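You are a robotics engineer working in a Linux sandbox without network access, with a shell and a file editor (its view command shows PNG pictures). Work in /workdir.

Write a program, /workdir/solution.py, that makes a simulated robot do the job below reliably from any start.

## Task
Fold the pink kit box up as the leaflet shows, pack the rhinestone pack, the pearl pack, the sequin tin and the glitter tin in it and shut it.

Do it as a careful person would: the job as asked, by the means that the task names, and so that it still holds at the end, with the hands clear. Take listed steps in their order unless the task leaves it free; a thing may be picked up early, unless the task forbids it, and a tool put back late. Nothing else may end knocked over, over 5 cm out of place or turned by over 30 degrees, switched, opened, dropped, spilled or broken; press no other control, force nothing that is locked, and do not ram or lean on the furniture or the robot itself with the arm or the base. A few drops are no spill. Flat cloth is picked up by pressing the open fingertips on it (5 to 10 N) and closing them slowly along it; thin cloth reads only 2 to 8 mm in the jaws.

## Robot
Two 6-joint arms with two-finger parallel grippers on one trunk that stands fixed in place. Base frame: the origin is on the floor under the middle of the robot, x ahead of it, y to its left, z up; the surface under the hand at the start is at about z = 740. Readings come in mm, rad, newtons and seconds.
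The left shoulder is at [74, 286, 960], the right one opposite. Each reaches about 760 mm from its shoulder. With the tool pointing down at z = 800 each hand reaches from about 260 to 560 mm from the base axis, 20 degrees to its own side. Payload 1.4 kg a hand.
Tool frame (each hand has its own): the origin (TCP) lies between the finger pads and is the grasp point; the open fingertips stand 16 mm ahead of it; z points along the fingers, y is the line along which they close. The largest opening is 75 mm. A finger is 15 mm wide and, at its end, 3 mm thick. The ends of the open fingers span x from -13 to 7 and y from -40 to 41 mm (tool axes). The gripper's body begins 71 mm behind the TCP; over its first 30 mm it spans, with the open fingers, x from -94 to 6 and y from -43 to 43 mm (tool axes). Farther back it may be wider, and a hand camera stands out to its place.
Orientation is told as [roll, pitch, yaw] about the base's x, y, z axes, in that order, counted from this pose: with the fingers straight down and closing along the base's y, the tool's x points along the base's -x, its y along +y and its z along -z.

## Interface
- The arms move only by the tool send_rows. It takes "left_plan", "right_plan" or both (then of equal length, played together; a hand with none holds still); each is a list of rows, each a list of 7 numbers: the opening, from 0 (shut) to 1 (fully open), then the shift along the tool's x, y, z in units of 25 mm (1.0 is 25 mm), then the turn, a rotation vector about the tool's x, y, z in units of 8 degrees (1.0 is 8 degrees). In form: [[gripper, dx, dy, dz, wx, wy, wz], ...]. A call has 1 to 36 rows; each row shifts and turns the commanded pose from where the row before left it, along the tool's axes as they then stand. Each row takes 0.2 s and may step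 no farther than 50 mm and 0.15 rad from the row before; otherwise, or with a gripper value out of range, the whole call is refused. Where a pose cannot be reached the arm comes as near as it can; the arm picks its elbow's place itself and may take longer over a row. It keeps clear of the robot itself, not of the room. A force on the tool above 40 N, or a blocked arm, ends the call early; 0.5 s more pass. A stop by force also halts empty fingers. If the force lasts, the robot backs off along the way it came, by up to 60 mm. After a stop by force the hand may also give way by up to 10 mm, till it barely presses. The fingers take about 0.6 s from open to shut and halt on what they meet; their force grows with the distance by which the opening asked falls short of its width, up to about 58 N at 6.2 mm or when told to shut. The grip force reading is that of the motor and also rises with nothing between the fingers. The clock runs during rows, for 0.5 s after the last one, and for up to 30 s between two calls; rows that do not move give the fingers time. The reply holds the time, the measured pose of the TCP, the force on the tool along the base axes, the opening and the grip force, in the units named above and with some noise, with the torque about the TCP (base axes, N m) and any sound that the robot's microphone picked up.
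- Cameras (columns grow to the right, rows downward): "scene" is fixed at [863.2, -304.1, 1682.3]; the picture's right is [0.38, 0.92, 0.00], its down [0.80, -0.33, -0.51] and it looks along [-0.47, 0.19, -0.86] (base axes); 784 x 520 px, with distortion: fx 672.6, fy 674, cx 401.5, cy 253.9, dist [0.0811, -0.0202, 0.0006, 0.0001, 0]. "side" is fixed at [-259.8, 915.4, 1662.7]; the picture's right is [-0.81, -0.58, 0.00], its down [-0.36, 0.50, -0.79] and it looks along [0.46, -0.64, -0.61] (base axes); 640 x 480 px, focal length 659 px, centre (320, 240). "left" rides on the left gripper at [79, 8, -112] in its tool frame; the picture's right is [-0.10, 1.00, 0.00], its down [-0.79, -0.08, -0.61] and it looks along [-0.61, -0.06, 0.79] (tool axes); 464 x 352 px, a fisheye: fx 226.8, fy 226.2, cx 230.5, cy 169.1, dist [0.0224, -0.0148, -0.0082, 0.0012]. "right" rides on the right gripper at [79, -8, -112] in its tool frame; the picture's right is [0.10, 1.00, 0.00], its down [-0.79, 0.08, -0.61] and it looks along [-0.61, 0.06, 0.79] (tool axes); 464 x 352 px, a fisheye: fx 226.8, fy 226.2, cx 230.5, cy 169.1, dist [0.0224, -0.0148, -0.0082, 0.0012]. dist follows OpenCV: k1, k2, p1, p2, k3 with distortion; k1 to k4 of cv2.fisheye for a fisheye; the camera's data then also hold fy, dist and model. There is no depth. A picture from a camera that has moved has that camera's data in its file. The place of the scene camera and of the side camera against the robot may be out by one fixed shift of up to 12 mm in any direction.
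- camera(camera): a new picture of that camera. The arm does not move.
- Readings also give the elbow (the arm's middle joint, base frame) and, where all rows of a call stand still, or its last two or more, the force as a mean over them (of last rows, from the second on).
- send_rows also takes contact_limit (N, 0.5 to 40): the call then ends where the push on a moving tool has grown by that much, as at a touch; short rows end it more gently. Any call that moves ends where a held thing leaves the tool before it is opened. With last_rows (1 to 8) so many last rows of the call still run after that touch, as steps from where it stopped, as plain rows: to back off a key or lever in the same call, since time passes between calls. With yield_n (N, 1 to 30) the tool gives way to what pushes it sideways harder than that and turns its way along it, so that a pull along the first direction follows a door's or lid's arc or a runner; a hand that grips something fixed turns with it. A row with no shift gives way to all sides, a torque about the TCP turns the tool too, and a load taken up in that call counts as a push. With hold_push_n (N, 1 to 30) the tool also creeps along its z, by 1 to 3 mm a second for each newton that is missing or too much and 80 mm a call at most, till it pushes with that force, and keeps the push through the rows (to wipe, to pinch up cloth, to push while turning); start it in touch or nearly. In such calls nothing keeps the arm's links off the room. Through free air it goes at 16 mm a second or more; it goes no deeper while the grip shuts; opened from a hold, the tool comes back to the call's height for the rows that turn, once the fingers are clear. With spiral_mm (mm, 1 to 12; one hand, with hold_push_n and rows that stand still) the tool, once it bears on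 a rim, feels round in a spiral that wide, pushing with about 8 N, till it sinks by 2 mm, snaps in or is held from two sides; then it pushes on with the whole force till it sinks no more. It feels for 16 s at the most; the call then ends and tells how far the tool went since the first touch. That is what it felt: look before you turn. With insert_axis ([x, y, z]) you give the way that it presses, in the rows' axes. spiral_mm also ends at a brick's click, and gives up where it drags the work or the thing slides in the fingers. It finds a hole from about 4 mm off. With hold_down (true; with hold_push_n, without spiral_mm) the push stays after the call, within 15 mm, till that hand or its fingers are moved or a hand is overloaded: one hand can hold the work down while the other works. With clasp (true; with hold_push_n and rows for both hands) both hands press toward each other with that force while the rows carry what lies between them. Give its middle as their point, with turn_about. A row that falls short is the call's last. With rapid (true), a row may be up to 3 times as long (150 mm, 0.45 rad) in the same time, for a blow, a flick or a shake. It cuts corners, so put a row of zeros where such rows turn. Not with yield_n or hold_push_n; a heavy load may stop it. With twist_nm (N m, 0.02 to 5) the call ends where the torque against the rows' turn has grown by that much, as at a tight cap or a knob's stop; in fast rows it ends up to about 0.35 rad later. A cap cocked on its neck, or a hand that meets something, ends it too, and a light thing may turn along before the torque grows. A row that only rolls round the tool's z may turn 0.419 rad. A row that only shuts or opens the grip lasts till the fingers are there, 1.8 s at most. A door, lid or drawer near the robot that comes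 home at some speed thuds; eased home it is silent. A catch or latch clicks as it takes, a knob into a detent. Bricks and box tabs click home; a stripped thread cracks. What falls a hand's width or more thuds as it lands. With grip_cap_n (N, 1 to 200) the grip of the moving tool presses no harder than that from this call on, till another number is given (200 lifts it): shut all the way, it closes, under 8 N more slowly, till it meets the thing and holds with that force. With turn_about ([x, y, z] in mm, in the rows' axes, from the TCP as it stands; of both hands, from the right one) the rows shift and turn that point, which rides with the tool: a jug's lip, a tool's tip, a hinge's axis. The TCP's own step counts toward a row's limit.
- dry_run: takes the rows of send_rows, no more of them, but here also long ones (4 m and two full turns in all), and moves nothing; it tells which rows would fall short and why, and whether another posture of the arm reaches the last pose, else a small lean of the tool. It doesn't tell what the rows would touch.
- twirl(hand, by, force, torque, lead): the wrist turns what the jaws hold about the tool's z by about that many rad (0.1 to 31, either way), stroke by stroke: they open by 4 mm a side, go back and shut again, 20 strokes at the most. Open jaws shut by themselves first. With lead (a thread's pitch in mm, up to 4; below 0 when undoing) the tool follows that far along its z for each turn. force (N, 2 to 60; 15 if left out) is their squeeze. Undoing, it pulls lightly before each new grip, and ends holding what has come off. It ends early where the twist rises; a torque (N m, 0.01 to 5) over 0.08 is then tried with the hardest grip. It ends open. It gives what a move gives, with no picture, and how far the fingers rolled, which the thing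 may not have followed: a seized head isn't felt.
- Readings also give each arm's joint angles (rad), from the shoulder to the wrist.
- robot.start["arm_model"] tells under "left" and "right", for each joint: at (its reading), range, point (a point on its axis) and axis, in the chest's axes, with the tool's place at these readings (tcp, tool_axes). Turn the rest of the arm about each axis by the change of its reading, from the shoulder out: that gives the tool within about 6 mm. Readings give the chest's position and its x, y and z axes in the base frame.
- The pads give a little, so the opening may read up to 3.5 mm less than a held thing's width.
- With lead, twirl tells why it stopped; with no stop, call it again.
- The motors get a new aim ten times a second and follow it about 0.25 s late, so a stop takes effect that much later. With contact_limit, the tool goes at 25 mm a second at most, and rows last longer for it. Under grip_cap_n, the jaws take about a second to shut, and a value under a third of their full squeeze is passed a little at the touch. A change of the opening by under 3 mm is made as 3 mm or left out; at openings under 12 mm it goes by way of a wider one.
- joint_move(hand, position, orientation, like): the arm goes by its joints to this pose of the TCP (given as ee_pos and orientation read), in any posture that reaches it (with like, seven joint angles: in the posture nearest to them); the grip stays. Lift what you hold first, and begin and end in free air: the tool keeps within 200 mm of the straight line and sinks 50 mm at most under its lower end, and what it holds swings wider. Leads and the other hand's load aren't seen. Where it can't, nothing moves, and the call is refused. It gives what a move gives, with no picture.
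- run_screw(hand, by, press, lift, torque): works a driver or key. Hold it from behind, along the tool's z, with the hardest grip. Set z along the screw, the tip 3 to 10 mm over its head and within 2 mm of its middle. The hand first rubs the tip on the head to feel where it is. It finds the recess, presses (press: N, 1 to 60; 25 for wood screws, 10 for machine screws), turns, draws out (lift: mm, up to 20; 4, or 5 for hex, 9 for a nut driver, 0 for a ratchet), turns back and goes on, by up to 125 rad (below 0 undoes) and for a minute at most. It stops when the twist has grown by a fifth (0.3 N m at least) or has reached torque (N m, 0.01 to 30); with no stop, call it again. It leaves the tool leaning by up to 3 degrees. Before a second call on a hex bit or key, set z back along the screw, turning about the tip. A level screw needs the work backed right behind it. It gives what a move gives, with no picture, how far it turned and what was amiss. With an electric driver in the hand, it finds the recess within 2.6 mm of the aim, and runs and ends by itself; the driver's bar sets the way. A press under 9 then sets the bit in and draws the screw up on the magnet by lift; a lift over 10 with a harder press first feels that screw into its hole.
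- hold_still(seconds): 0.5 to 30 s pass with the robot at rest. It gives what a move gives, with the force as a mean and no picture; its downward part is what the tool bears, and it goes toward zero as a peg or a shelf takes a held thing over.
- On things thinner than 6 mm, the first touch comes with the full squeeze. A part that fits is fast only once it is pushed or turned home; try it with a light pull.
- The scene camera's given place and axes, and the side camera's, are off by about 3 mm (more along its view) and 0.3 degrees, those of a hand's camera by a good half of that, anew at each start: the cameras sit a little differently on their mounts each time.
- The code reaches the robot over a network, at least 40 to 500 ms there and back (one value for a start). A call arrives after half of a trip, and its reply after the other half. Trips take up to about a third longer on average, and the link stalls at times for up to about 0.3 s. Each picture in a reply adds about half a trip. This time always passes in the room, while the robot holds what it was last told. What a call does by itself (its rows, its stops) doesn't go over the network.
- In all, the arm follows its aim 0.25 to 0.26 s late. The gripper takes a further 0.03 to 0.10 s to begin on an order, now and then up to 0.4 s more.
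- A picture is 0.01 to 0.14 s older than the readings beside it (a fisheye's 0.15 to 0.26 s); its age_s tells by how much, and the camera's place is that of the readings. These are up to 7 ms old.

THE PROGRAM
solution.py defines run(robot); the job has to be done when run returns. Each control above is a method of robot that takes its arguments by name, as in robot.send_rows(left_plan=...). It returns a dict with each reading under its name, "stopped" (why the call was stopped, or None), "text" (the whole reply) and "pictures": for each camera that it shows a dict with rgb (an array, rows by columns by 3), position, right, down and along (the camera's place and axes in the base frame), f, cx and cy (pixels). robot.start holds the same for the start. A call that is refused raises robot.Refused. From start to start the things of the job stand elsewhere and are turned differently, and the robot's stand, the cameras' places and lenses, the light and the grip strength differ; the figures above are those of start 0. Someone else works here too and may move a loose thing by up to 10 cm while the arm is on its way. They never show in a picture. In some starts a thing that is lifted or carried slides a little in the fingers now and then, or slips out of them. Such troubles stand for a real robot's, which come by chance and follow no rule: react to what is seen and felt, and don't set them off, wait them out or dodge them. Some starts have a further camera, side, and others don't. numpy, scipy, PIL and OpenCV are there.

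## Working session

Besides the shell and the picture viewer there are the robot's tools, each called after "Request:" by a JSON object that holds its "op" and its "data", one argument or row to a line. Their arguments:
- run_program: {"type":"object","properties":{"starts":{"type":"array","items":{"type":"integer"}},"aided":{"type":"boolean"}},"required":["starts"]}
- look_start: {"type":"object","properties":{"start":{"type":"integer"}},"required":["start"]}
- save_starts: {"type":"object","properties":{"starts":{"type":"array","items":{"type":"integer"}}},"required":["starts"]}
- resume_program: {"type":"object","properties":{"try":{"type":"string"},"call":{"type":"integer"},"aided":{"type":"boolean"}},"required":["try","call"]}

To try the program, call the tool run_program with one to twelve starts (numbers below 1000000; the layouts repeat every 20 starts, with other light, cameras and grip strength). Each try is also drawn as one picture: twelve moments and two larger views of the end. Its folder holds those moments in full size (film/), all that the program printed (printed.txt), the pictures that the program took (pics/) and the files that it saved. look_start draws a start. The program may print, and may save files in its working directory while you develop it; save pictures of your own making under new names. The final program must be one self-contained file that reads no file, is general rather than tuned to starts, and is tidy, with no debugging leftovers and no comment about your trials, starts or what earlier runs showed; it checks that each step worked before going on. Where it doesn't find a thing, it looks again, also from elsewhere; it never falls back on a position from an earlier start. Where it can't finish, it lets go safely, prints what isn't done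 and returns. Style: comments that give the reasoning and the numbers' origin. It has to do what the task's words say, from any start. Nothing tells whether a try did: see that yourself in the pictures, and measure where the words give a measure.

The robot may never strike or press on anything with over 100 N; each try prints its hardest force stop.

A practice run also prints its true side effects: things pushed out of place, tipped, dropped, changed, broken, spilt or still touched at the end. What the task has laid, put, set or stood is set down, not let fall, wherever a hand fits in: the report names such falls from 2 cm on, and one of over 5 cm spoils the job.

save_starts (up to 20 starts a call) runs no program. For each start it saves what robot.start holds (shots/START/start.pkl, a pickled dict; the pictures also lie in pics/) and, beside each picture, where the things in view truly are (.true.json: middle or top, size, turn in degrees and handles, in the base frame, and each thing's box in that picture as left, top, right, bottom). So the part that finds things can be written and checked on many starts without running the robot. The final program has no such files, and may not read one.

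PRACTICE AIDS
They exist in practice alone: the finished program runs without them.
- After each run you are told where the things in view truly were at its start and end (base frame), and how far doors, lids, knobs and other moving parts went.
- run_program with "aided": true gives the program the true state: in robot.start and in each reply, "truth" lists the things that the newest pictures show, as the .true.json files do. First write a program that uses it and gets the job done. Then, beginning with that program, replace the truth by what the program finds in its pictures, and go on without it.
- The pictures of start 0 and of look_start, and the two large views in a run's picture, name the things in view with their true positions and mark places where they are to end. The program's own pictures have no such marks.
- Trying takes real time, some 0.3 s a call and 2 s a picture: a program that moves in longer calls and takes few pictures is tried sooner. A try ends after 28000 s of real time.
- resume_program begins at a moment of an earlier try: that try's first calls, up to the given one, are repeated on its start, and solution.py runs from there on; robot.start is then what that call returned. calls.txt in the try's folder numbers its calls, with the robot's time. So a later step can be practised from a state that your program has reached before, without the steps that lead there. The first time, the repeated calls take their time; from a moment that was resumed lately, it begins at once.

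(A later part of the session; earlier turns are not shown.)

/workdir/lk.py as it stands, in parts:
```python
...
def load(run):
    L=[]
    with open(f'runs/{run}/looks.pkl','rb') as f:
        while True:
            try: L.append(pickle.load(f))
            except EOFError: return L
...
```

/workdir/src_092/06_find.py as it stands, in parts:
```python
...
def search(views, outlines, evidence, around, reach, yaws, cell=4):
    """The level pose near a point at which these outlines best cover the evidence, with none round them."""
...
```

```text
truly, at the end (base frame, mm): pink kit box middle [373.0, 58.0, 750.0], turned 1.0 degrees; rhinestone pack middle [340.0, 30.0, 761.0], turned 2.0 degrees; pink kit box inside top [373.0, 60.0, 752.0], turned 1.0 degrees; pearl pack middle [340.0, 96.0, 761.0], turned -178.0 degrees; sequin tin middle [404.0, 94.0, 761.0], turned 96.0 degrees; glitter tin middle [405.0, 33.0, 761.0], turned 82.0 degrees; pink kit box left back ear middle [319.0, 140.0, 777.0], turned to 89.6 degrees (shut 90.0, open 0.0); teal project board middle [422.0, 194.0, 744.0], turned -90.0 degrees; pink kit box back wall middle [371.0, 146.0, 777.0], turned to 87.8 degrees (shut 90.0, open 0.0); pink kit box right back ear middle [424.0, 143.0, 777.0], turned to 89.5 degrees (shut 90.0, open 0.0); pink kit box wall top middle [376.0, -25.0, 804.0], turned to 84.4 degrees (shut 90.0, open 0.0); pink kit box front wall middle [376.0, -29.0, 777.0], turned to 89.5 degrees (shut 90.0, open 0.0); pink kit box lid middle [373.0, 65.0, 800.0], turned to 94.6 degrees (shut 90.0, open 0.0); pink kit box left lid wing middle [297.0, 61.0, 779.0], turned to 91.1 degrees (shut 90.0, open 0.0); pink kit box inner wall middle [375.0, -21.0, 778.0], turned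 to 94.8 degrees (shut 90.0, open 0.0); pink kit box left side middle [292.0, 56.0, 777.0], turned to 89.7 degrees (shut 90.0, open 0.0)
truly, parts that move: pink kit box left front ear turns from 90 (shut) to 0 (open) degrees: -0 at the start, -7.7 to 157.8 on the way, 89.6 at the end; pink kit box left side turns from 90 (shut) to 0 (open) degrees: -0 at the start, -0 to 138.3 on the way, 89.7 at the end; pink kit box front wall turns from 90 (shut) to 0 (open) degrees: -0 at the start, -0 to 90.6 on the way, 89.5 at the end; pink kit box wall top turns from 90 (shut) to 0 (open) degrees: 0 at the start, -0.3 to 97.3 on the way, 84.4 at the end; pink kit box inner wall turns from 90 (shut) to 0 (open) degrees: 0 at the start, 0 to 110.6 on the way, 94.8 at the end; pink kit box left back ear turns from 90 (shut) to 0 (open) degrees: 0 at the start, -7.7 to 160.6 on the way, 89.6 at the end; pink kit box right front ear turns from 90 (shut) to 0 (open) degrees: -0 at the start, -19.6 to 160.9 on the way, 89.6 at the end; pink kit box back wall turns from 90 (shut) to 0 (open) degrees: -0 at the start, -2 to 90.5 on the way, 87.8 at the end
Done: finding the blank
Done: making room
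Done: the sides
Done: the ears
Done: the front wall
Done: the inner wall
Done: the lid flap
Done: the left lid wing
Done: the right lid wing
Done: packing the rhinestone pack
Done: packing the pearl pack
Done: packing the sequin tin
Done: packing the glitter tin
Done: shutting the lid

start 120: the program ran to its end; ended at 2226 s after 1043 calls; force stops 1, the hardest at 40 N; side effects: none; picture: runs/092_start120/film.png
truly, at the start (base frame, mm): pink kit box middle [410.0, 119.0, 750.0], turned 3.0 degrees; rhinestone pack middle [325.0, -286.0, 758.0], turned 16.0 degrees; pink kit box inside top [410.0, 121.0, 752.0], turned 3.0 degrees; pearl pack middle [462.0, -312.0, 758.0], turned 48.0 degrees; sequin tin middle [332.0, -145.0, 758.0], turned 22.0 degrees; glitter tin middle [333.0, -395.0, 755.0], turned -139.0 degrees; pink kit box left side middle [302.0, 113.0, 750.0], turned to -0.0 degrees (shut 90.0, open 0.0); pink kit box left front ear middle [308.0, 1.0, 750.0], turned to -0.0 degrees (shut 90.0, open 0.0); teal project board middle [375.0, 58.0, 744.0], turned -89.0 degrees; pink kit box front wall middle [416.0, 6.0, 750.0], turned to -0.0 degrees (shut 90.0, open 0.0); pink kit box left back ear middle [297.0, 226.0, 750.0], turned to 0.0 degrees (shut 90.0, open 0.0); pink kit box wall top middle [418.0, -24.0, 750.0], turned to 0.0 degrees (shut 90.0, open 0.0); pink kit box inner wall middle [419.0, -53.0, 750.0], turned to 0.0 degrees (shut 90.0, open 0.0); pink kit box back wall middle [404.0, 232.0, 750.0], turned to -0.0 degrees (shut 90.0, open 0.0); pink kit box right side middle [518.0, 125.0, 750.0], turned to 0.0 degrees (shut 90.0, open 0.0); pink kit box right front ear middle [524.0, 12.0, 750.0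], turned to -0.0 degrees (shut 90.0, open 0.0)
truly, at the end (base frame, mm): pink kit box middle [396.0, 84.0, 750.0], turned 11.0 degrees; rhinestone pack middle [367.0, 49.0, 761.0], turned -169.0 degrees; pink kit box inside top [396.0, 85.0, 752.0], turned 11.0 degrees; pearl pack middle [355.0, 113.0, 761.0], turned -169.0 degrees; sequin tin middle [415.0, 131.0, 761.0], turned 63.0 degrees; pink t-shirt middle [437.0, 640.0, 762.0], its own corners (two of the hem, then the upper outer ends) [[386.0, 617.0, 743.0], [441.0, 646.0, 742.0], [469.0, 578.0, 741.0], [393.0, 755.0, 741.0]], the middle of its top edge [482.0, 675.0, 742.0], 22% lying open; pink kit box back wall middle [379.0, 170.0, 777.0], turned to 87.8 degrees (shut 90.0, open 0.0); pink kit box left back ear middle [328.0, 155.0, 777.0], turned to 89.9 degrees (shut 90.0, open 0.0); pink kit box right back ear middle [431.0, 176.0, 777.0], turned to 89.7 degrees (shut 90.0, open 0.0); pink kit box lid middle [395.0, 91.0, 800.0], turned to 94.5 degrees (shut 90.0, open 0.0); pink kit box wall top middle [412.0, 2.0, 804.0], turned to 84.2 degrees (shut 90.0, open 0.0); pink kit box left lid wing middle [319.0, 73.0, 779.0], turned to 89.0 degrees (shut 90.0, open 0.0); pink kit box left side middle [316.0, 68.0, 777.0], turned to 89.7 degrees (shut 90.0, open 0.0); pink kit box front wall middle [413.0, -1.0, 777.0], turned to 89.5 degrees (shut 90.0, open 0.0); pink kit box right lid wing middle [470.0, 103.0, 779.0], turned to 92.9 degrees (shut 90.0, open 0.0); pink kit box inner wall middle [411.0, 6.0, 778.0], turned to 95.0 degrees (shut 90.0, open 0.0)
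truly, parts that move: pink kit box left side turns from 90 (shut) to 0 (open) degrees: -0 at the start, -0 to 140 on the way, 89.7 at the end; pink kit box left front ear turns from 90 (shut) to 0 (open) degrees: -0 at the start, -11.1 to 159.1 on the way, 90 at the end; pink kit box front wall turns from 90 (shut) to 0 (open) degrees: -0 at the start, -0 to 90.6 on the way, 89.5 at the end; pink kit box left back ear turns from 90 (shut) to 0 (open) degrees: 0 at the start, -11.1 to 157.8 on the way, 89.9 at the end; pink kit box wall top turns from 90 (shut) to 0 (open) degrees: 0 at the start, -0.3 to 97.1 on the way, 84.2 at the end; pink kit box inner wall turns from 90 (shut) to 0 (open) degrees: 0 at the start, 0 to 110.3 on the way, 95 at the end; pink kit box back wall turns from 90 (shut) to 0 (open) degrees: -0 at the start, -1.2 to 90.5 on the way, 87.8 at the end; pink kit box right side turns from 90 (shut) to 0 (open) degrees: 0 at the start, 0 to 144.6 on the way, 89.7 at the end
Done: finding the blank
Done: making room
Done: the sides
Done: the ears
Done: the front wall
Done: the inner wall
Done: the lid flap
Done: the left lid wing
Done: the right lid wing
Done: packing the rhinestone pack
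letting go: the pearl pack was missed
Done: packing the pearl pack
Done: packing the sequin tin
Done: packing the glitter tin
Done: shutting the lid

start 121: the program ran to its end; ended at 2441 s after 1161 calls; force stops 2, the hardest at 40 N; side effects: none; picture: runs/092_start121/film.png
truly, at the start (base frame, mm): pink kit box middle [434.0, 218.0, 750.0], turned -1.0 degrees; rhinestone pack middle [310.0, -183.0, 758.0], turned 163.0 degrees; pink kit box inside top [434.0, 220.0, 752.0], turned -1.0 degrees; pearl pack middle [413.0, -173.0, 758.0], turned 26.0 degrees; sequin tin middle [552.0, -69.0, 758.0], turned 44.0 degrees; glitter tin middle [405.0, -14.0, 758.0], turned -172.0 degrees; pink kit box left front ear middle [324.0, 107.0, 750.0], turned to -0.0 degrees (shut 90.0, open 0.0); pink kit box left side middle [326.0, 220.0, 750.0], turned to -0.0 degrees (shut 90.0, open 0.0); pink kit box front wall middle [432.0, 105.0, 750.0], turned to -0.0 degrees (shut 90.0, open 0.0); pink kit box wall top middle [432.0, 75.0, 750.0], turned to -0.0 degrees (shut 90.0, open 0.0); pink kit box inner wall middle [431.0, 45.0, 750.0], turned to -0.0 degrees (shut 90.0, open 0.0); teal project board middle [434.0, 220.0, 744.0], turned -91.0 degrees; pink kit box left back ear middle [328.0, 333.0, 750.0], turned to 0.0 degrees (shut 90.0, open 0.0); pink kit box right front ear middle [540.0, 103.0, 750.0], turned to -0.0 degrees (shut 90.0, open 0.0); pink kit box back wall middle [436.0, 331.0, 750.0], turned to -0.0 degrees (shut 90.0, open 0.0); pink kit box right side middle [542.0, 216.0, 750.0], turned to -0.0 degrees (shut 90.0, open 0.0)
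truly, at the end (base frame, mm): pink kit box middle [401.0, 100.0, 750.0], turned 8.0 degrees; rhinestone pack middle [375.0, 67.0, 761.0], turned -172.0 degrees; pink kit box inside top [401.0, 101.0, 752.0], turned 8.0 degrees; pearl pack middle [365.0, 130.0, 761.0], turned -172.0 degrees; sequin tin middle [435.0, 74.0, 761.0], turned 81.0 degrees; glitter tin middle [429.0, 146.0, 761.0], turned -134.0 degrees; pink kit box back wall middle [389.0, 186.0, 777.0], turned to 87.8 degrees (shut 90.0, open 0.0); pink kit box left back ear middle [338.0, 175.0, 777.0], turned to 90.0 degrees (shut 90.0, open 0.0); teal project board middle [434.0, 219.0, 744.0], turned -91.0 degrees; pink kit box right back ear middle [442.0, 189.0, 777.0], turned to 90.0 degrees (shut 90.0, open 0.0); pink kit box lid middle [400.0, 107.0, 800.0], turned to 94.5 degrees (shut 90.0, open 0.0); pink kit box left lid wing middle [324.0, 93.0, 779.0], turned to 88.6 degrees (shut 90.0, open 0.0); pink kit box left side middle [321.0, 88.0, 777.0], turned to 89.7 degrees (shut 90.0, open 0.0); pink kit box right lid wing middle [477.0, 115.0, 779.0], turned to 90.3 degrees (shut 90.0, open 0.0); pink kit box right side middle [482.0, 111.0, 777.0], turned to 89.7 degrees (shut 90.0, open 0.0); pink kit box wall top middle [413.0, 17.0, 804.0], turned to 87.1 degrees (shut 90.0, open 0.0)
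truly, parts that move: pink kit box left front ear turns from 90 (shut) to 0 (open) degrees: -0 at the start, -4.8 to 156.4 on the way, 89.6 at the end; pink kit box left side turns from 90 (shut) to 0 (open) degrees: -0 at the start, -0 to 136.9 on the way, 89.7 at the end; pink kit box front wall turns from 90 (shut) to 0 (open) degrees: -0 at the start, -0 to 90.7 on the way, 89.5 at the end; pink kit box wall top turns from 90 (shut) to 0 (open) degrees: -0 at the start, -0.4 to 97.1 on the way, 87.1 at the end; pink kit box inner wall turns from 90 (shut) to 0 (open) degrees: -0 at the start, -0 to 101.4 on the way, 92.2 at the end; pink kit box left back ear turns from 90 (shut) to 0 (open) degrees: 0 at the start, -4.7 to 164.6 on the way, 90 at the end; pink kit box right front ear turns from 90 (shut) to 0 (open) degrees: -0 at the start, -14.6 to 157.5 on the way, 89.6 at the end; pink kit box back wall turns from 90 (shut) to 0 (open) degrees: -0 at the start, -0.9 to 90.6 on the way, 87.8 at the end
Done: finding the blank
Done: making room
Done: the sides
Done: the ears
Done: the front wall
Done: the inner wall
Done: the lid flap
Done: the left lid wing
Done: the right lid wing
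Done: packing the rhinestone pack
Done: packing the pearl pack
Done: packing the sequin tin
Done: packing the glitter tin
Done: shutting the lid

start 122: the program ran to its end; ended at 2754 s after 1185 calls; force stops 0; side effects: none; picture: runs/092_start122/film.png
truly, at the start (base frame, mm): pink kit box middle [435.0, 95.0, 750.0], turned 1.0 degrees; rhinestone pack middle [433.0, -180.0, 758.0], turned 103.0 degrees; pink kit box inside top [435.0, 97.0, 752.0], turned 1.0 degrees; pearl pack middle [596.0, -248.0, 758.0], turned 6.0 degrees; sequin tin middle [570.0, -108.0, 758.0], turned 125.0 degrees; glitter tin middle [520.0, -332.0, 758.0], turned 0.0 degrees; pink kit box left side middle [327.0, 94.0, 750.0], turned to -0.0 degrees (shut 90.0, open 0.0); pink kit box left front ear middle [328.0, -19.0, 750.0], turned to -0.0 degrees (shut 90.0, open 0.0); pink kit box left back ear middle [326.0, 207.0, 750.0], turned to 0.0 degrees (shut 90.0, open 0.0); teal project board middle [435.0, 97.0, 744.0], turned -89.0 degrees; pink kit box front wall middle [436.0, -18.0, 750.0], turned to -0.0 degrees (shut 90.0, open 0.0); pink kit box wall top middle [437.0, -48.0, 750.0], turned to -0.0 degrees (shut 90.0, open 0.0); pink kit box inner wall middle [437.0, -77.0, 750.0], turned to -0.0 degrees (shut 90.0, open 0.0); pink kit box back wall middle [434.0, 208.0, 750.0], turned to -0.0 degrees (shut 90.0, open 0.0); pink kit box left lid wing middle [335.0, 319.0, 750.0], turned to 0.0 degrees (shut 90.0, open 0.0); pink kit box right side middle [543.0, 96.0, 750.0], turned to -0.0 degrees (shut 90.0, open 0.0)
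truly, at the end (base frame, mm): pink kit box middle [380.0, 28.0, 750.0], turned 2.0 degrees; pink kit box inside top [380.0, 29.0, 752.0], turned 2.0 degrees; pink kit box back wall middle [377.0, 115.0, 777.0], turned to 87.8 degrees (shut 90.0, open 0.0); pink kit box wall top middle [383.0, -56.0, 804.0], turned to 81.8 degrees (shut 90.0, open 0.0); pink kit box front wall middle [383.0, -59.0, 777.0], turned to 89.5 degrees (shut 90.0, open 0.0); pink kit box right back ear middle [429.0, 113.0, 777.0], turned to 89.8 degrees (shut 90.0, open 0.0); pink kit box inner wall middle [383.0, -52.0, 778.0], turned to 97.3 degrees (shut 90.0, open 0.0); pink t-shirt middle [487.0, 690.0, 762.0], its own corners (two of the hem, then the upper outer ends) [[436.0, 667.0, 743.0], [491.0, 696.0, 742.0], [519.0, 628.0, 741.0], [443.0, 805.0, 741.0]], the middle of its top edge [532.0, 725.0, 742.0], 22% lying open; pink kit box lid flap middle [383.0, -47.0, 775.0], turned to 85.3 degrees (shut 90.0, open 0.0); teal project board middle [435.0, 96.0, 744.0], turned -89.0 degrees; pink kit box lid middle [380.0, 35.0, 800.0], turned to 94.5 degrees (shut 90.0, open 0.0); pink kit box left lid wing middle [302.0, 30.0, 779.0], turned to 88.1 degrees (shut 90.0, open 0.0); pink kit box left side middle [298.0, 25.0, 777.0], turned to 89.7 degrees (shut 90.0, open 0.0); pink kit box right lid wing middle [456.0, 35.0, 779.0], turned to 91.2 degrees (shut 90.0, open 0.0); pink kit box right side middle [462.0, 31.0, 777.0], turned to 89.7 degrees (shut 90.0, open 0.0)
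truly, parts that move: pink kit box left side turns from 90 (shut) to 0 (open) degrees: -0 at the start, -0 to 137.7 on the way, 89.7 at the end; pink kit box left front ear turns from 90 (shut) to 0 (open) degrees: -0 at the start, -6.4 to 155.8 on the way, 90 at the end; pink kit box left back ear turns from 90 (shut) to 0 (open) degrees: 0 at the start, -6.4 to 158.2 on the way, 89.9 at the end; pink kit box front wall turns from 90 (shut) to 0 (open) degrees: -0 at the start, -0.1 to 90.7 on the way, 89.5 at the end; pink kit box wall top turns from 90 (shut) to 0 (open) degrees: -0 at the start, -0.4 to 94.5 on the way, 81.8 at the end; pink kit box inner wall turns from 90 (shut) to 0 (open) degrees: -0 at the start, -0 to 107.8 on the way, 97.3 at the end; pink kit box back wall turns from 90 (shut) to 0 (open) degrees: -0 at the start, -2.4 to 90.6 on the way, 87.8 at the end; pink kit box left lid wing turns from 90 (shut) to 0 (open) degrees: 0 at the start, 0 to 147 on the way, 88.1 at the end
Done: finding the blank
Done: making room
letting go: the left arm does not reach [404. 164. 775.]
letting go: the left arm does not reach [436. 161. 774.]
Done: the sides
Done: the ears
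Done: the front wall
Done: the inner wall
Done: the lid flap
Done: the left lid wing
Done: the right lid wing
Done: packing the rhinestone pack
Done: packing the pearl pack
Done: packing the sequin tin
Done: packing the glitter tin
Done: shutting the lid

start 123: the program ran to its end; ended at 2284 s after 1059 calls; force stops 2, the hardest at 40 N; side effects: none; picture: runs/092_start123/film.png
truly, at the start (base frame, mm): pink kit box middle [329.0, 206.0, 750.0], turned 1.0 degrees; rhinestone pack middle [293.0, -128.0, 758.0], turned 169.0 degrees; pink kit box inside top [329.0, 208.0, 752.0], turned 1.0 degrees; pearl pack middle [479.0, -104.0, 758.0], turned -178.0 degrees; sequin tin middle [368.0, -44.0, 758.0], turned -78.0 degrees; glitter tin middle [402.0, -238.0, 756.0], turned 10.0 degrees; pink kit box front wall middle [330.0, 93.0, 750.0], turned to -0.0 degrees (shut 90.0, open 0.0); teal project board middle [329.0, 208.0, 744.0], turned -89.0 degrees; pink kit box inner wall middle [331.0, 34.0, 750.0], turned to 0.0 degrees (shut 90.0, open 0.0); pink kit box wall top middle [330.0, 63.0, 750.0], turned to 0.0 degrees (shut 90.0, open 0.0); pink kit box left front ear middle [222.0, 93.0, 750.0], turned to -0.0 degrees (shut 90.0, open 0.0); pink kit box left side middle [221.0, 205.0, 750.0], turned to -0.0 degrees (shut 90.0, open 0.0); pink kit box right front ear middle [438.0, 95.0, 750.0], turned to -0.0 degrees (shut 90.0, open 0.0); pink kit box right side middle [437.0, 208.0, 750.0], turned to -0.0 degrees (shut 90.0, open 0.0); pink kit box back wall middle [327.0, 320.0, 750.0], turned to -0.0 degrees (shut 90.0, open 0.0); pink kit box left back ear middle [219.0, 318.0, 750.0], turned to 0.0 degrees (shut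 90.0, open 0.0)
truly, at the end (base frame, mm): pink kit box middle [387.0, 67.0, 750.0], turned 14.0 degrees; rhinestone pack middle [364.0, 32.0, 761.0], turned -167.0 degrees; pink kit box inside top [386.0, 69.0, 752.0], turned 14.0 degrees; pearl pack middle [345.0, 97.0, 761.0], turned -166.0 degrees; sequin tin middle [408.0, 114.0, 761.0], turned -65.0 degrees; teal project board middle [329.0, 208.0, 744.0], turned -89.0 degrees; pink kit box back wall middle [366.0, 152.0, 777.0], turned to 87.8 degrees (shut 90.0, open 0.0); pink kit box left back ear middle [316.0, 136.0, 777.0], turned to 89.7 degrees (shut 90.0, open 0.0); pink kit box right back ear middle [418.0, 161.0, 777.0], turned to 89.5 degrees (shut 90.0, open 0.0); pink kit box wall top middle [407.0, -14.0, 804.0], turned to 82.0 degrees (shut 90.0, open 0.0); pink kit box lid middle [385.0, 74.0, 800.0], turned to 94.5 degrees (shut 90.0, open 0.0); pink kit box front wall middle [407.0, -17.0, 777.0], turned to 89.5 degrees (shut 90.0, open 0.0); pink kit box inner wall middle [406.0, -10.0, 778.0], turned to 97.2 degrees (shut 90.0, open 0.0); pink t-shirt middle [386.0, 790.0, 762.0], its own corners (two of the hem, then the upper outer ends) [[336.0, 767.0, 743.0], [390.0, 796.0, 742.0], [419.0, 728.0, 741.0], [343.0, 905.0, 741.0]], the middle of its top edge [432.0, 825.0, 742.0], 22% lying open; pink kit box left lid wing middle [311.0, 54.0, 779.0], turned to 90.4 degrees (shut 90.0, open 0.0); pink kit box right lid wing middle [460.0, 89.0, 779.0], turned to 92.6 degrees (shut 90.0, open 0.0)
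truly, parts that move: pink kit box front wall turns from 90 (shut) to 0 (open) degrees: -0 at the start, -0.1 to 90.6 on the way, 89.5 at the end; pink kit box inner wall turns from 90 (shut) to 0 (open) degrees: 0 at the start, 0 to 110 on the way, 97.2 at the end; pink kit box wall top turns from 90 (shut) to 0 (open) degrees: 0 at the start, -0.5 to 97 on the way, 82 at the end; pink kit box left front ear turns from 90 (shut) to 0 (open) degrees: -0 at the start, -14.7 to 156.7 on the way, 89.6 at the end; pink kit box left side turns from 90 (shut) to 0 (open) degrees: -0 at the start, -0 to 141.7 on the way, 89.7 at the end; pink kit box right front ear turns from 90 (shut) to 0 (open) degrees: -0 at the start, -27.9 to 149.5 on the way, 89.6 at the end; pink kit box right side turns from 90 (shut) to 0 (open) degrees: -0 at the start, -0 to 146.9 on the way, 89.7 at the end; pink kit box back wall turns from 90 (shut) to 0 (open) degrees: -0 at the start, -1.1 to 90.6 on the way, 87.8 at the end
Done: finding the blank
Done: making room
letting go: stopped in row 6 (left hand): the force on the tool passed its limit at 40 N (the readings are from after the stop); the commanded pose is now the measured one
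Done: the sides
Done: the ears
Done: the front wall
Done: the inner wall
Done: the lid flap
Done: the left lid wing
Done: the right lid wing
Done: packing the rhinestone pack
Done: packing the pearl pack
Done: packing the sequin tin
Done: packing the glitter tin
Done: shutting the lid
```

```bash
cd /workdir; ls runs/092_start112 runs/092_start112/film; ls runs/092_start112/pics | tail -30; cat runs/092_start112/calls.txt | tail -5
```

```text
runs/092_start112:
calls.txt
film
film.png
pics
printed.txt
solution.py

runs/092_start112/film:
00_0s.png
01_244s.png
02_721s.png
03_1092s.png
04_1392s.png
05_1552s.png
06_1773s.png
07_1919s.png
08_1991s.png
09_2050s.png
10_2140s.png
11_2200s.png
956_side.json
956_side.png
959_scene.json
959_scene.png
960_side.json
960_side.png
964_right.json
964_right.png
971_right.json
971_right.png
972_scene.json
972_scene.png
973_side.json
973_side.png
976_scene.json
976_scene.png
977_side.json
977_side.png
981_right.json
981_right.png
988_right.json
988_right.png
989_scene.json
989_scene.png
990_side.json
990_side.png
993_scene.json
993_scene.png
994_side.json
994_side.png
1026 2189.7 s camera
1027 2190.1 s camera
1028 2190.5 s camera
1029 2196.2 s joint_move
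1030 2199.6 s send_rows
```

View /workdir/runs/092_start112/film.png

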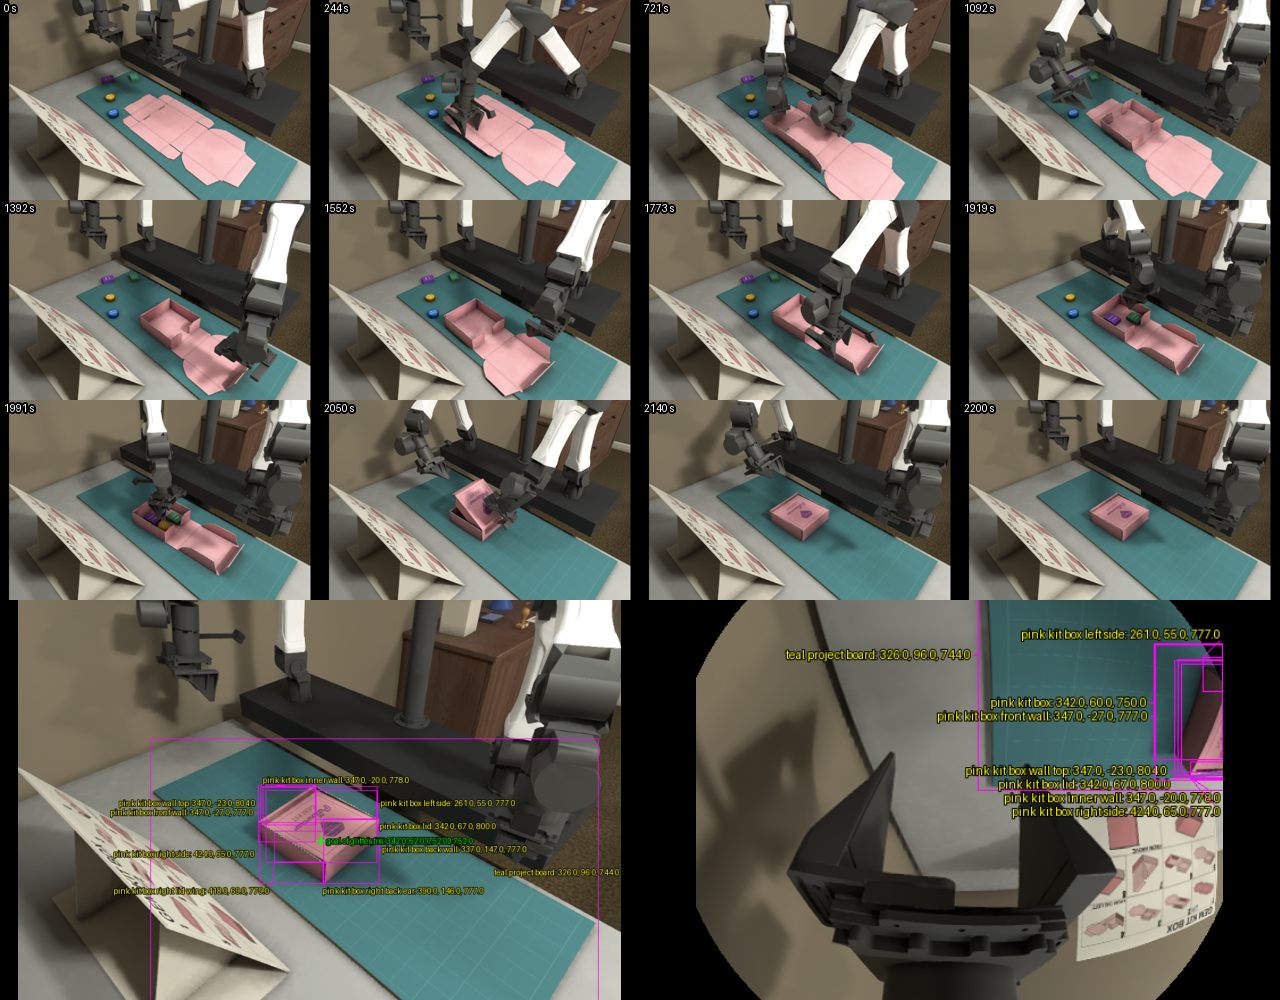

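```bash
cd /workdir && cat > v92.py <<'EOF'
import sys,glob,json,re,numpy as np,cv2
run=sys.argv[1]
ds=sorted(glob.glob(f'runs/{run}_start*'))
tiles=[]
def colours(im):
    hsv=cv2.cvtColor(im,cv2.COLOR_BGR2HSV)
    h,s,v=hsv[...,0].astype(int),hsv[...,1],hsv[...,2]
    return [int(((h>lo)&(h<hi)&(s>130)&(v>60)).sum()) for lo,hi in ((18,32),(100,118),(122,145),(55,80))]
for d in ds:
    fs=sorted(glob.glob(d+'/pics/*_scene.png'),key=lambda f:int(re.search(r'(\d+)_scene',f).group(1)))
    print(d,len(fs),[int(re.search(r'(\d+)_scene',f).group(1)) for f in fs[-16:]])
EOF
python v92.py 092; sed -n 1,200p src/12*.py | head -220
```

```text
runs/092_start112 93 [925, 942, 955, 959, 972, 976, 989, 993, 1005, 1014, 1022, 1036, 1043, 1049, 1060, 1066]
runs/092_start113 99 [1134, 1138, 1151, 1155, 1169, 1173, 1186, 1190, 1202, 1211, 1219, 1233, 1240, 1246, 1257, 1263]
runs/092_start114 100 [1083, 1087, 1100, 1104, 1117, 1121, 1123, 1133, 1147, 1156, 1164, 1178, 1185, 1191, 1202, 1208]
runs/092_start115 91 [983, 997, 1001, 1014, 1018, 1030, 1043, 1049, 1058, 1066, 1074, 1088, 1095, 1101, 1110, 1116]
runs/092_start116 101 [1147, 1160, 1164, 1177, 1181, 1187, 1202, 1206, 1218, 1227, 1235, 1249, 1256, 1262, 1273, 1279]
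runs/092_start117 93 [1015, 1019, 1032, 1036, 1050, 1054, 1068, 1072, 1084, 1093, 1101, 1115, 1122, 1128, 1139, 1145]
runs/092_start118 94 [1014, 1027, 1031, 1044, 1048, 1050, 1060, 1074, 1080, 1089, 1097, 1111, 1118, 1124, 1135, 1141]
runs/092_start119 94 [1118, 1122, 1135, 1139, 1152, 1156, 1169, 1173, 1185, 1194, 1202, 1216, 1223, 1229, 1240, 1246]
runs/092_start120 89 [945, 956, 969, 973, 986, 990, 1004, 1008, 1020, 1029, 1037, 1051, 1058, 1064, 1075, 1081]
runs/092_start121 97 [1064, 1068, 1086, 1090, 1103, 1107, 1120, 1124, 1136, 1145, 1153, 1167, 1174, 1180, 1191, 1197]
runs/092_start122 97 [1087, 1100, 1113, 1117, 1130, 1134, 1148, 1152, 1164, 1173, 1181, 1195, 1202, 1208, 1217, 1223]
runs/092_start123 94 [957, 970, 974, 980, 995, 999, 1017, 1021, 1033, 1042, 1050, 1064, 1071, 1077, 1088, 1094]
# ---------------------------------------------------------------- packing

SLOTS = [(u, 4 + v, 1.5) for u, v in itertools.product((-31, 31), (34, -34))]  # quarters of the box's floor
HANDY = (380, 30)  # where both arms reach into the box
PAD = np.array([-4, 0, 9])  # in tool axes, the middle of the part of a pad that gets beside a thing


def carries(rig, box, thing, pick, place, by, spots, cost):
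    """Ways to take the thing with the hand turned to pick, and to set it on a spot with the hand turned to place.

    The hand leans only about the jaws' line, alike at both ends, so that the thing stays level."""
    middle, ways = thing.T[:3, 3], []

    def held_at(point, yaw, level):
        """The fingertips' lowest corner is at this level."""
        R = lean(yaw, yaw, by)
        p = point - R @ PAD
        p[:, 2] = level - np.minimum((R @ [5, 0, 16])[:, 2], (R @ [-10, 0, 16])[:, 2])
        return pose(R, p)

    jaws = spin(2, np.radians(pick)) @ Y
    width = np.full(len(by), 45) if thing.round else 2 * (thing.half / (np.abs(jaws @ thing.T[:3, :2]) + 1e-6)).min(1)
    # The fingertips stay 3.5 mm above whatever lies under them.
    over_board = np.maximum(inside(rig.board, middle + 32 * jaws), inside(rig.board, middle - 32 * jaws)) > -14
    bottom = middle[2] - 9
    level = np.maximum(bottom, np.where(over_board, LEVEL - 1.5, 0)) + 3.5
    grasp, put = held_at(middle, pick, level), held_at(spots, place, spots[:, 2] + level - bottom)
    cost = cost + 0.35 * abs(by) + 2 * (level - bottom - 3.5) + 0.5 * (width - width.min())
    for arm in rig.arms:
        inward = (arm.foot - middle) * [1, 1, 0]  # far out, the hand can rise only by drawing in
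        above = 65 * Z + unit(inward) * np.clip(np.linalg.norm(inward) - 490, 0, 45)
        G = np.stack([shift(above) @ grasp, grasp, put, shift(68 * Z) @ put, shift(22 * Z) @ grasp], 1)
        # A hand that is already above it had better stay as it is turned.
        there = (np.linalg.norm(G[:, 0, :3, 3] - arm.goal[:3, 3], axis=1) < 25) & (G[:, 0, :3, 0] @ arm.goal[:3, 0] > 0.98)
        ways += rig.ways(arm, G, cost - 8 * there, width.min() + 3, [box], [width], but=[thing.name])[:1]
    return best(ways, f"carry the {thing.name}")


def plan_pack(rig, box, thing):
    """A pack is taken across its 42 mm and laid lengthwise, which leaves room for the fingers between the rows."""
    taken = [other.in_box[:3, 3] for other in rig.things if other.in_box is not None]
    slots = np.array([slot for slot in SLOTS if all(np.linalg.norm(slot - at) > 45 for at in taken)] or SLOTS)
    turns = np.arange(0, 360, 30) if thing.round else heading(thing.T[:3, 1]) + np.array([0, 180])
    pick, place, by, slot = grid(turns, np.arange(0, 360, 90), [0, -10, 10, -20, 20, -30, 30], np.arange(len(slots)))
    cost = 6 * (place % 180 == 0) * (not thing.round) - 0.03 * slots[slot] @ [0.5, 1, 0]  # the far slots first
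    return carries(rig, box, thing, pick, heading(box.T[:3, 0]) + place, by, app(box.T, slots[slot]), cost)


def plan_fetch(rig, box, thing):
    """A thing that cannot be packed from where it lies is first set down on a handier spot of the board.

    For that the hand may lean farther than the box's walls would allow, and take a pack askew or by its ends."""
    u, v = grid(np.arange(-120, 121, 30), np.arange(-390, 391, 30))
    spots = app(rig.board, np.column_stack([u, v, 0 * u - 1.5]))
    reach = np.min([np.hypot(*(spots - arm.foot)[:, :2].T) for arm in rig.arms], 0)
    distance = np.linalg.norm(spots - thing.T[:3, 3], axis=1)
    room = rig.card_room(box, spots[:, None] + 9 * Z, np.array([38]), [thing.name])
    cost = 0.03 * distance + 0.2 * short(room, 45) + 0.1 * abs(reach - 430)
    k = [i for i in np.argsort(cost) if room[i] > 5 and distance[i] > 50 and reach[i] < 510][:8]
    if not k:
        raise Failed(f"there is no room for the {thing.name}")
    turns = heading(thing.T[:3, 1]) + np.add.outer([0, 90, 180, 270], [0, -30, 30] if thing.round else [0, -18, 18]).ravel()
    pick, turn, by, i = grid(turns, [0, -35, 35, -70, 70], [0, -20, 20, -32, 32, 38, -42, -50], k)
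    return carries(rig, box, thing, pick, pick + turn, by, spots[i], cost[i] + 0.03 * abs(turn))


def is_packed(rig, thing):
    """Flat on the box's floor, and far enough from its walls to let the lid's wings and flap by."""
    corners = app(inv(rig.box.T) @ thing.T, thing.corners)
    return bool((np.abs(corners[:, :2] - [0, 5]) < [71, 75]).all())


def pick(rig, thing, plan):
    """Finds the thing again from just above it and takes it. Returns the way that it is then to go."""
    way = plan(rig.box)
    for tried in tries(5, f"the {thing.name} keeps moving"):
        rig.park(rig.other(way.arm))
        rig.travel(way.arm, way.poses[0], 75)
        if not thing.find([rig.view(way.arm.hand)], rig.board, rig.box) and tried < 2:
            find_thing(rig, thing)
        way = plan(rig.box)
        distance, angle = gap(way.arm.goal, way.poses[0])
        if distance < 15 and angle < 0.6:
            break
    arm = way.arm
    arm.to(way.poses[0], 10, grip=min(75, way.choice[0] + 21), rows=2).to(way.poses[4], 12).to(way.poses[1], 6).to()
    rig.play()
    arm.to(grip=0, rows=7)
    rig.play(grip_cap_n=20)
    if arm.width < 12:
        raise Failed(f"the {thing.name} was missed")
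    return way


def carry(rig, thing, way):
    """Sets the thing down on its spot, or back where it was if the way there fails."""
    arm, in_hand = way.arm, inv(way.poses[1]) @ thing.T
    thing.T, thing.close = None, False
    for above, down in ((way.poses[3], way.poses[2]), (way.poses[0], way.poses[1])):
        try:
            rig.travel(arm, above, floor=840)
            arm.to(shift(14 * Z) @ down, 10).to(shift(-2 * Z) @ down, 4).to(rows=2)
            rig.play()
            break
        except Slipped:
            raise
        except Failed as trouble:
            print("putting it back:", trouble)
            arm.cancel()
    thing.T = arm.pose @ in_hand
    arm.to(grip=arm.width + 1).to(grip=min(75, max(arm.width, way.choice[0]) + 9), rows=3).to(above, 12)
    rig.play(grip_cap_n=200)
    return arm


def clear_the_blank(rig):
    """The blank creeps toward the robot while its first side is folded, and could push a thing out of reach."""
    for thing in rig.things:
        if thing.T[0, 3] < 245 and rig.box.room(*thing.balls()) < 45:
            with rig.recovering():
                carry(rig, thing, pick(rig, thing, functools.partial(plan_fetch, rig, thing=thing)))


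def pack(rig, name):
    thing = next(thing for thing in rig.things if thing.name == name)
    plan, fetch = (functools.partial(planner, rig, thing=thing) for planner in (plan_pack, plan_fetch))
    for tried in tries(8, f"the {name} is not packed"):
        with rig.recovering():
            find_thing(rig, thing)
            direct = choose_site(rig, plan, HANDY, 25)[0]
            if direct > 45 + 30 * tried and choose_site(rig, fetch, HANDY, 45)[0] + 15 < direct:
                bring(rig, fetch, HANDY, 45)
                carry(rig, thing, pick(rig, thing, fetch))
                continue
            bring(rig, plan, HANDY, 25)
            arm = carry(rig, thing, pick(rig, thing, plan))
            if thing.find(rig.look([rig.view(arm.hand)]), rig.board, rig.box) and is_packed(rig, thing):
                thing.in_box = inv(rig.box.T) @ thing.T
                return
```

```bash
cd /workdir && cat > v92.py <<'EOF'
import sys,glob,json,re,numpy as np,cv2
run=sys.argv[1]
ds=sorted(glob.glob(f'runs/{run}_start*'))
num=lambda f:int(re.search(r'(\d+)_[a-z]+\.png',f).group(1))
tiles=[]
for d in ds:
    fs=sorted(glob.glob(d+'/pics/*_scene.png'),key=num)
    # last scene picture in which the lid still lies open = the most pink among the last 14, latest one
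    def pink(im):
        b,g,r=[im[...,i].astype(int) for i in range(3)]
        return (r>g*1.18)&(r>b*1.12)&(r>110)&(abs(g-b)<0.16*r)
    ims=[cv2.imread(f) for f in fs[-14:]]
    cam=json.load(open(fs[-1][:-4]+'.json'))
    pos,R=np.array(cam['position']),np.array([cam['right'],cam['down'],cam['along']])
    q=R@(np.array([380,60,770])-pos); c=(cam['cx']+cam['f']*q[0]/q[2],cam['cy']+cam['f']*q[1]/q[2])
    x0,y0=int(c[0])-105,int(c[1])-80
    crop=lambda im:cv2.resize(im[max(0,y0):max(0,y0)+160,max(0,x0):max(0,x0)+210],(315,240),interpolation=cv2.INTER_CUBIC)
    area=[pink(im[max(0,y0)-60 if y0>60 else 0:y0+260,max(0,x0):x0+400]).sum() for im in ims]
    k=max(i for i,a in enumerate(area) if a>0.8*max(area))
    t=np.hstack([crop(ims[k]),crop(ims[-1])])
    cv2.putText(t,d[-3:]+f' #{num(fs[-14+k])}',(4,18),0,0.6,(255,255,255),2)
    tiles.append(t)
rows=[np.hstack(tiles[i:i+2]) for i in range(0,len(tiles),2)]
cv2.imwrite('v92a.png',np.vstack(rows[:3])); cv2.imwrite('v92b.png',np.vstack(rows[3:]))
EOF
python v92.py 092
```

```text
(no output)
```

View /workdir/v92a.png

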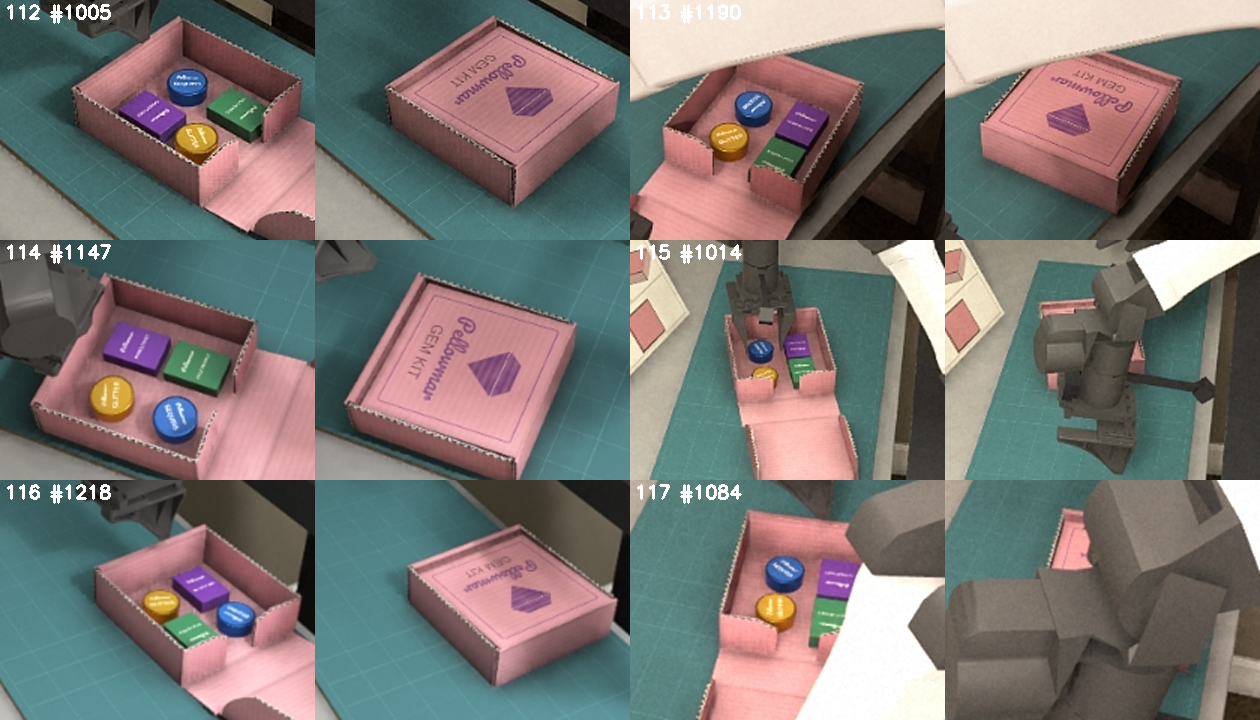

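View /workdir/v92b.png

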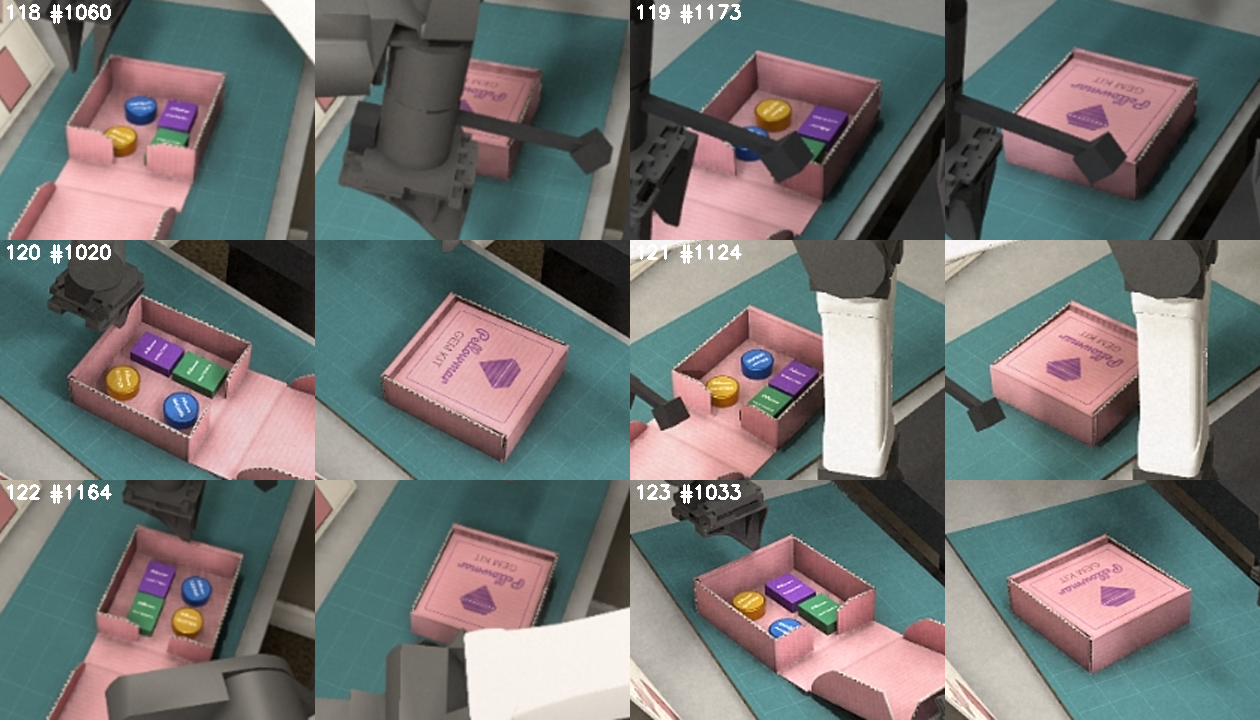

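```bash
cd /workdir && python - <<'EOF'
import cv2,glob,numpy as np
t=[]
for s in (115,117,118):
    f=sorted(glob.glob(f'runs/092_start{s}/film/11_*.png'))[0]
    im=cv2.imread(f); print(im.shape)
    im=cv2.resize(im,(640,int(640*im.shape[0]/im.shape[1])))
    cv2.putText(im,str(s),(4,22),0,0.8,(255,255,255),2); t.append(im)
t.append(np.zeros_like(t[0]))
cv2.imwrite('v92c.png',np.vstack([np.hstack(t[:2]),np.hstack(t[2:])]))
EOF
md5sum solution.py runs/092_start112/solution.py; cmp solution.py final_092.py && echo same
```

```text
(400, 640, 3)
(400, 640, 3)
(400, 640, 3)
c9127a6e835629d892016f6a4085080b  solution.py
c9127a6e835629d892016f6a4085080b  runs/092_start112/solution.py
same
```

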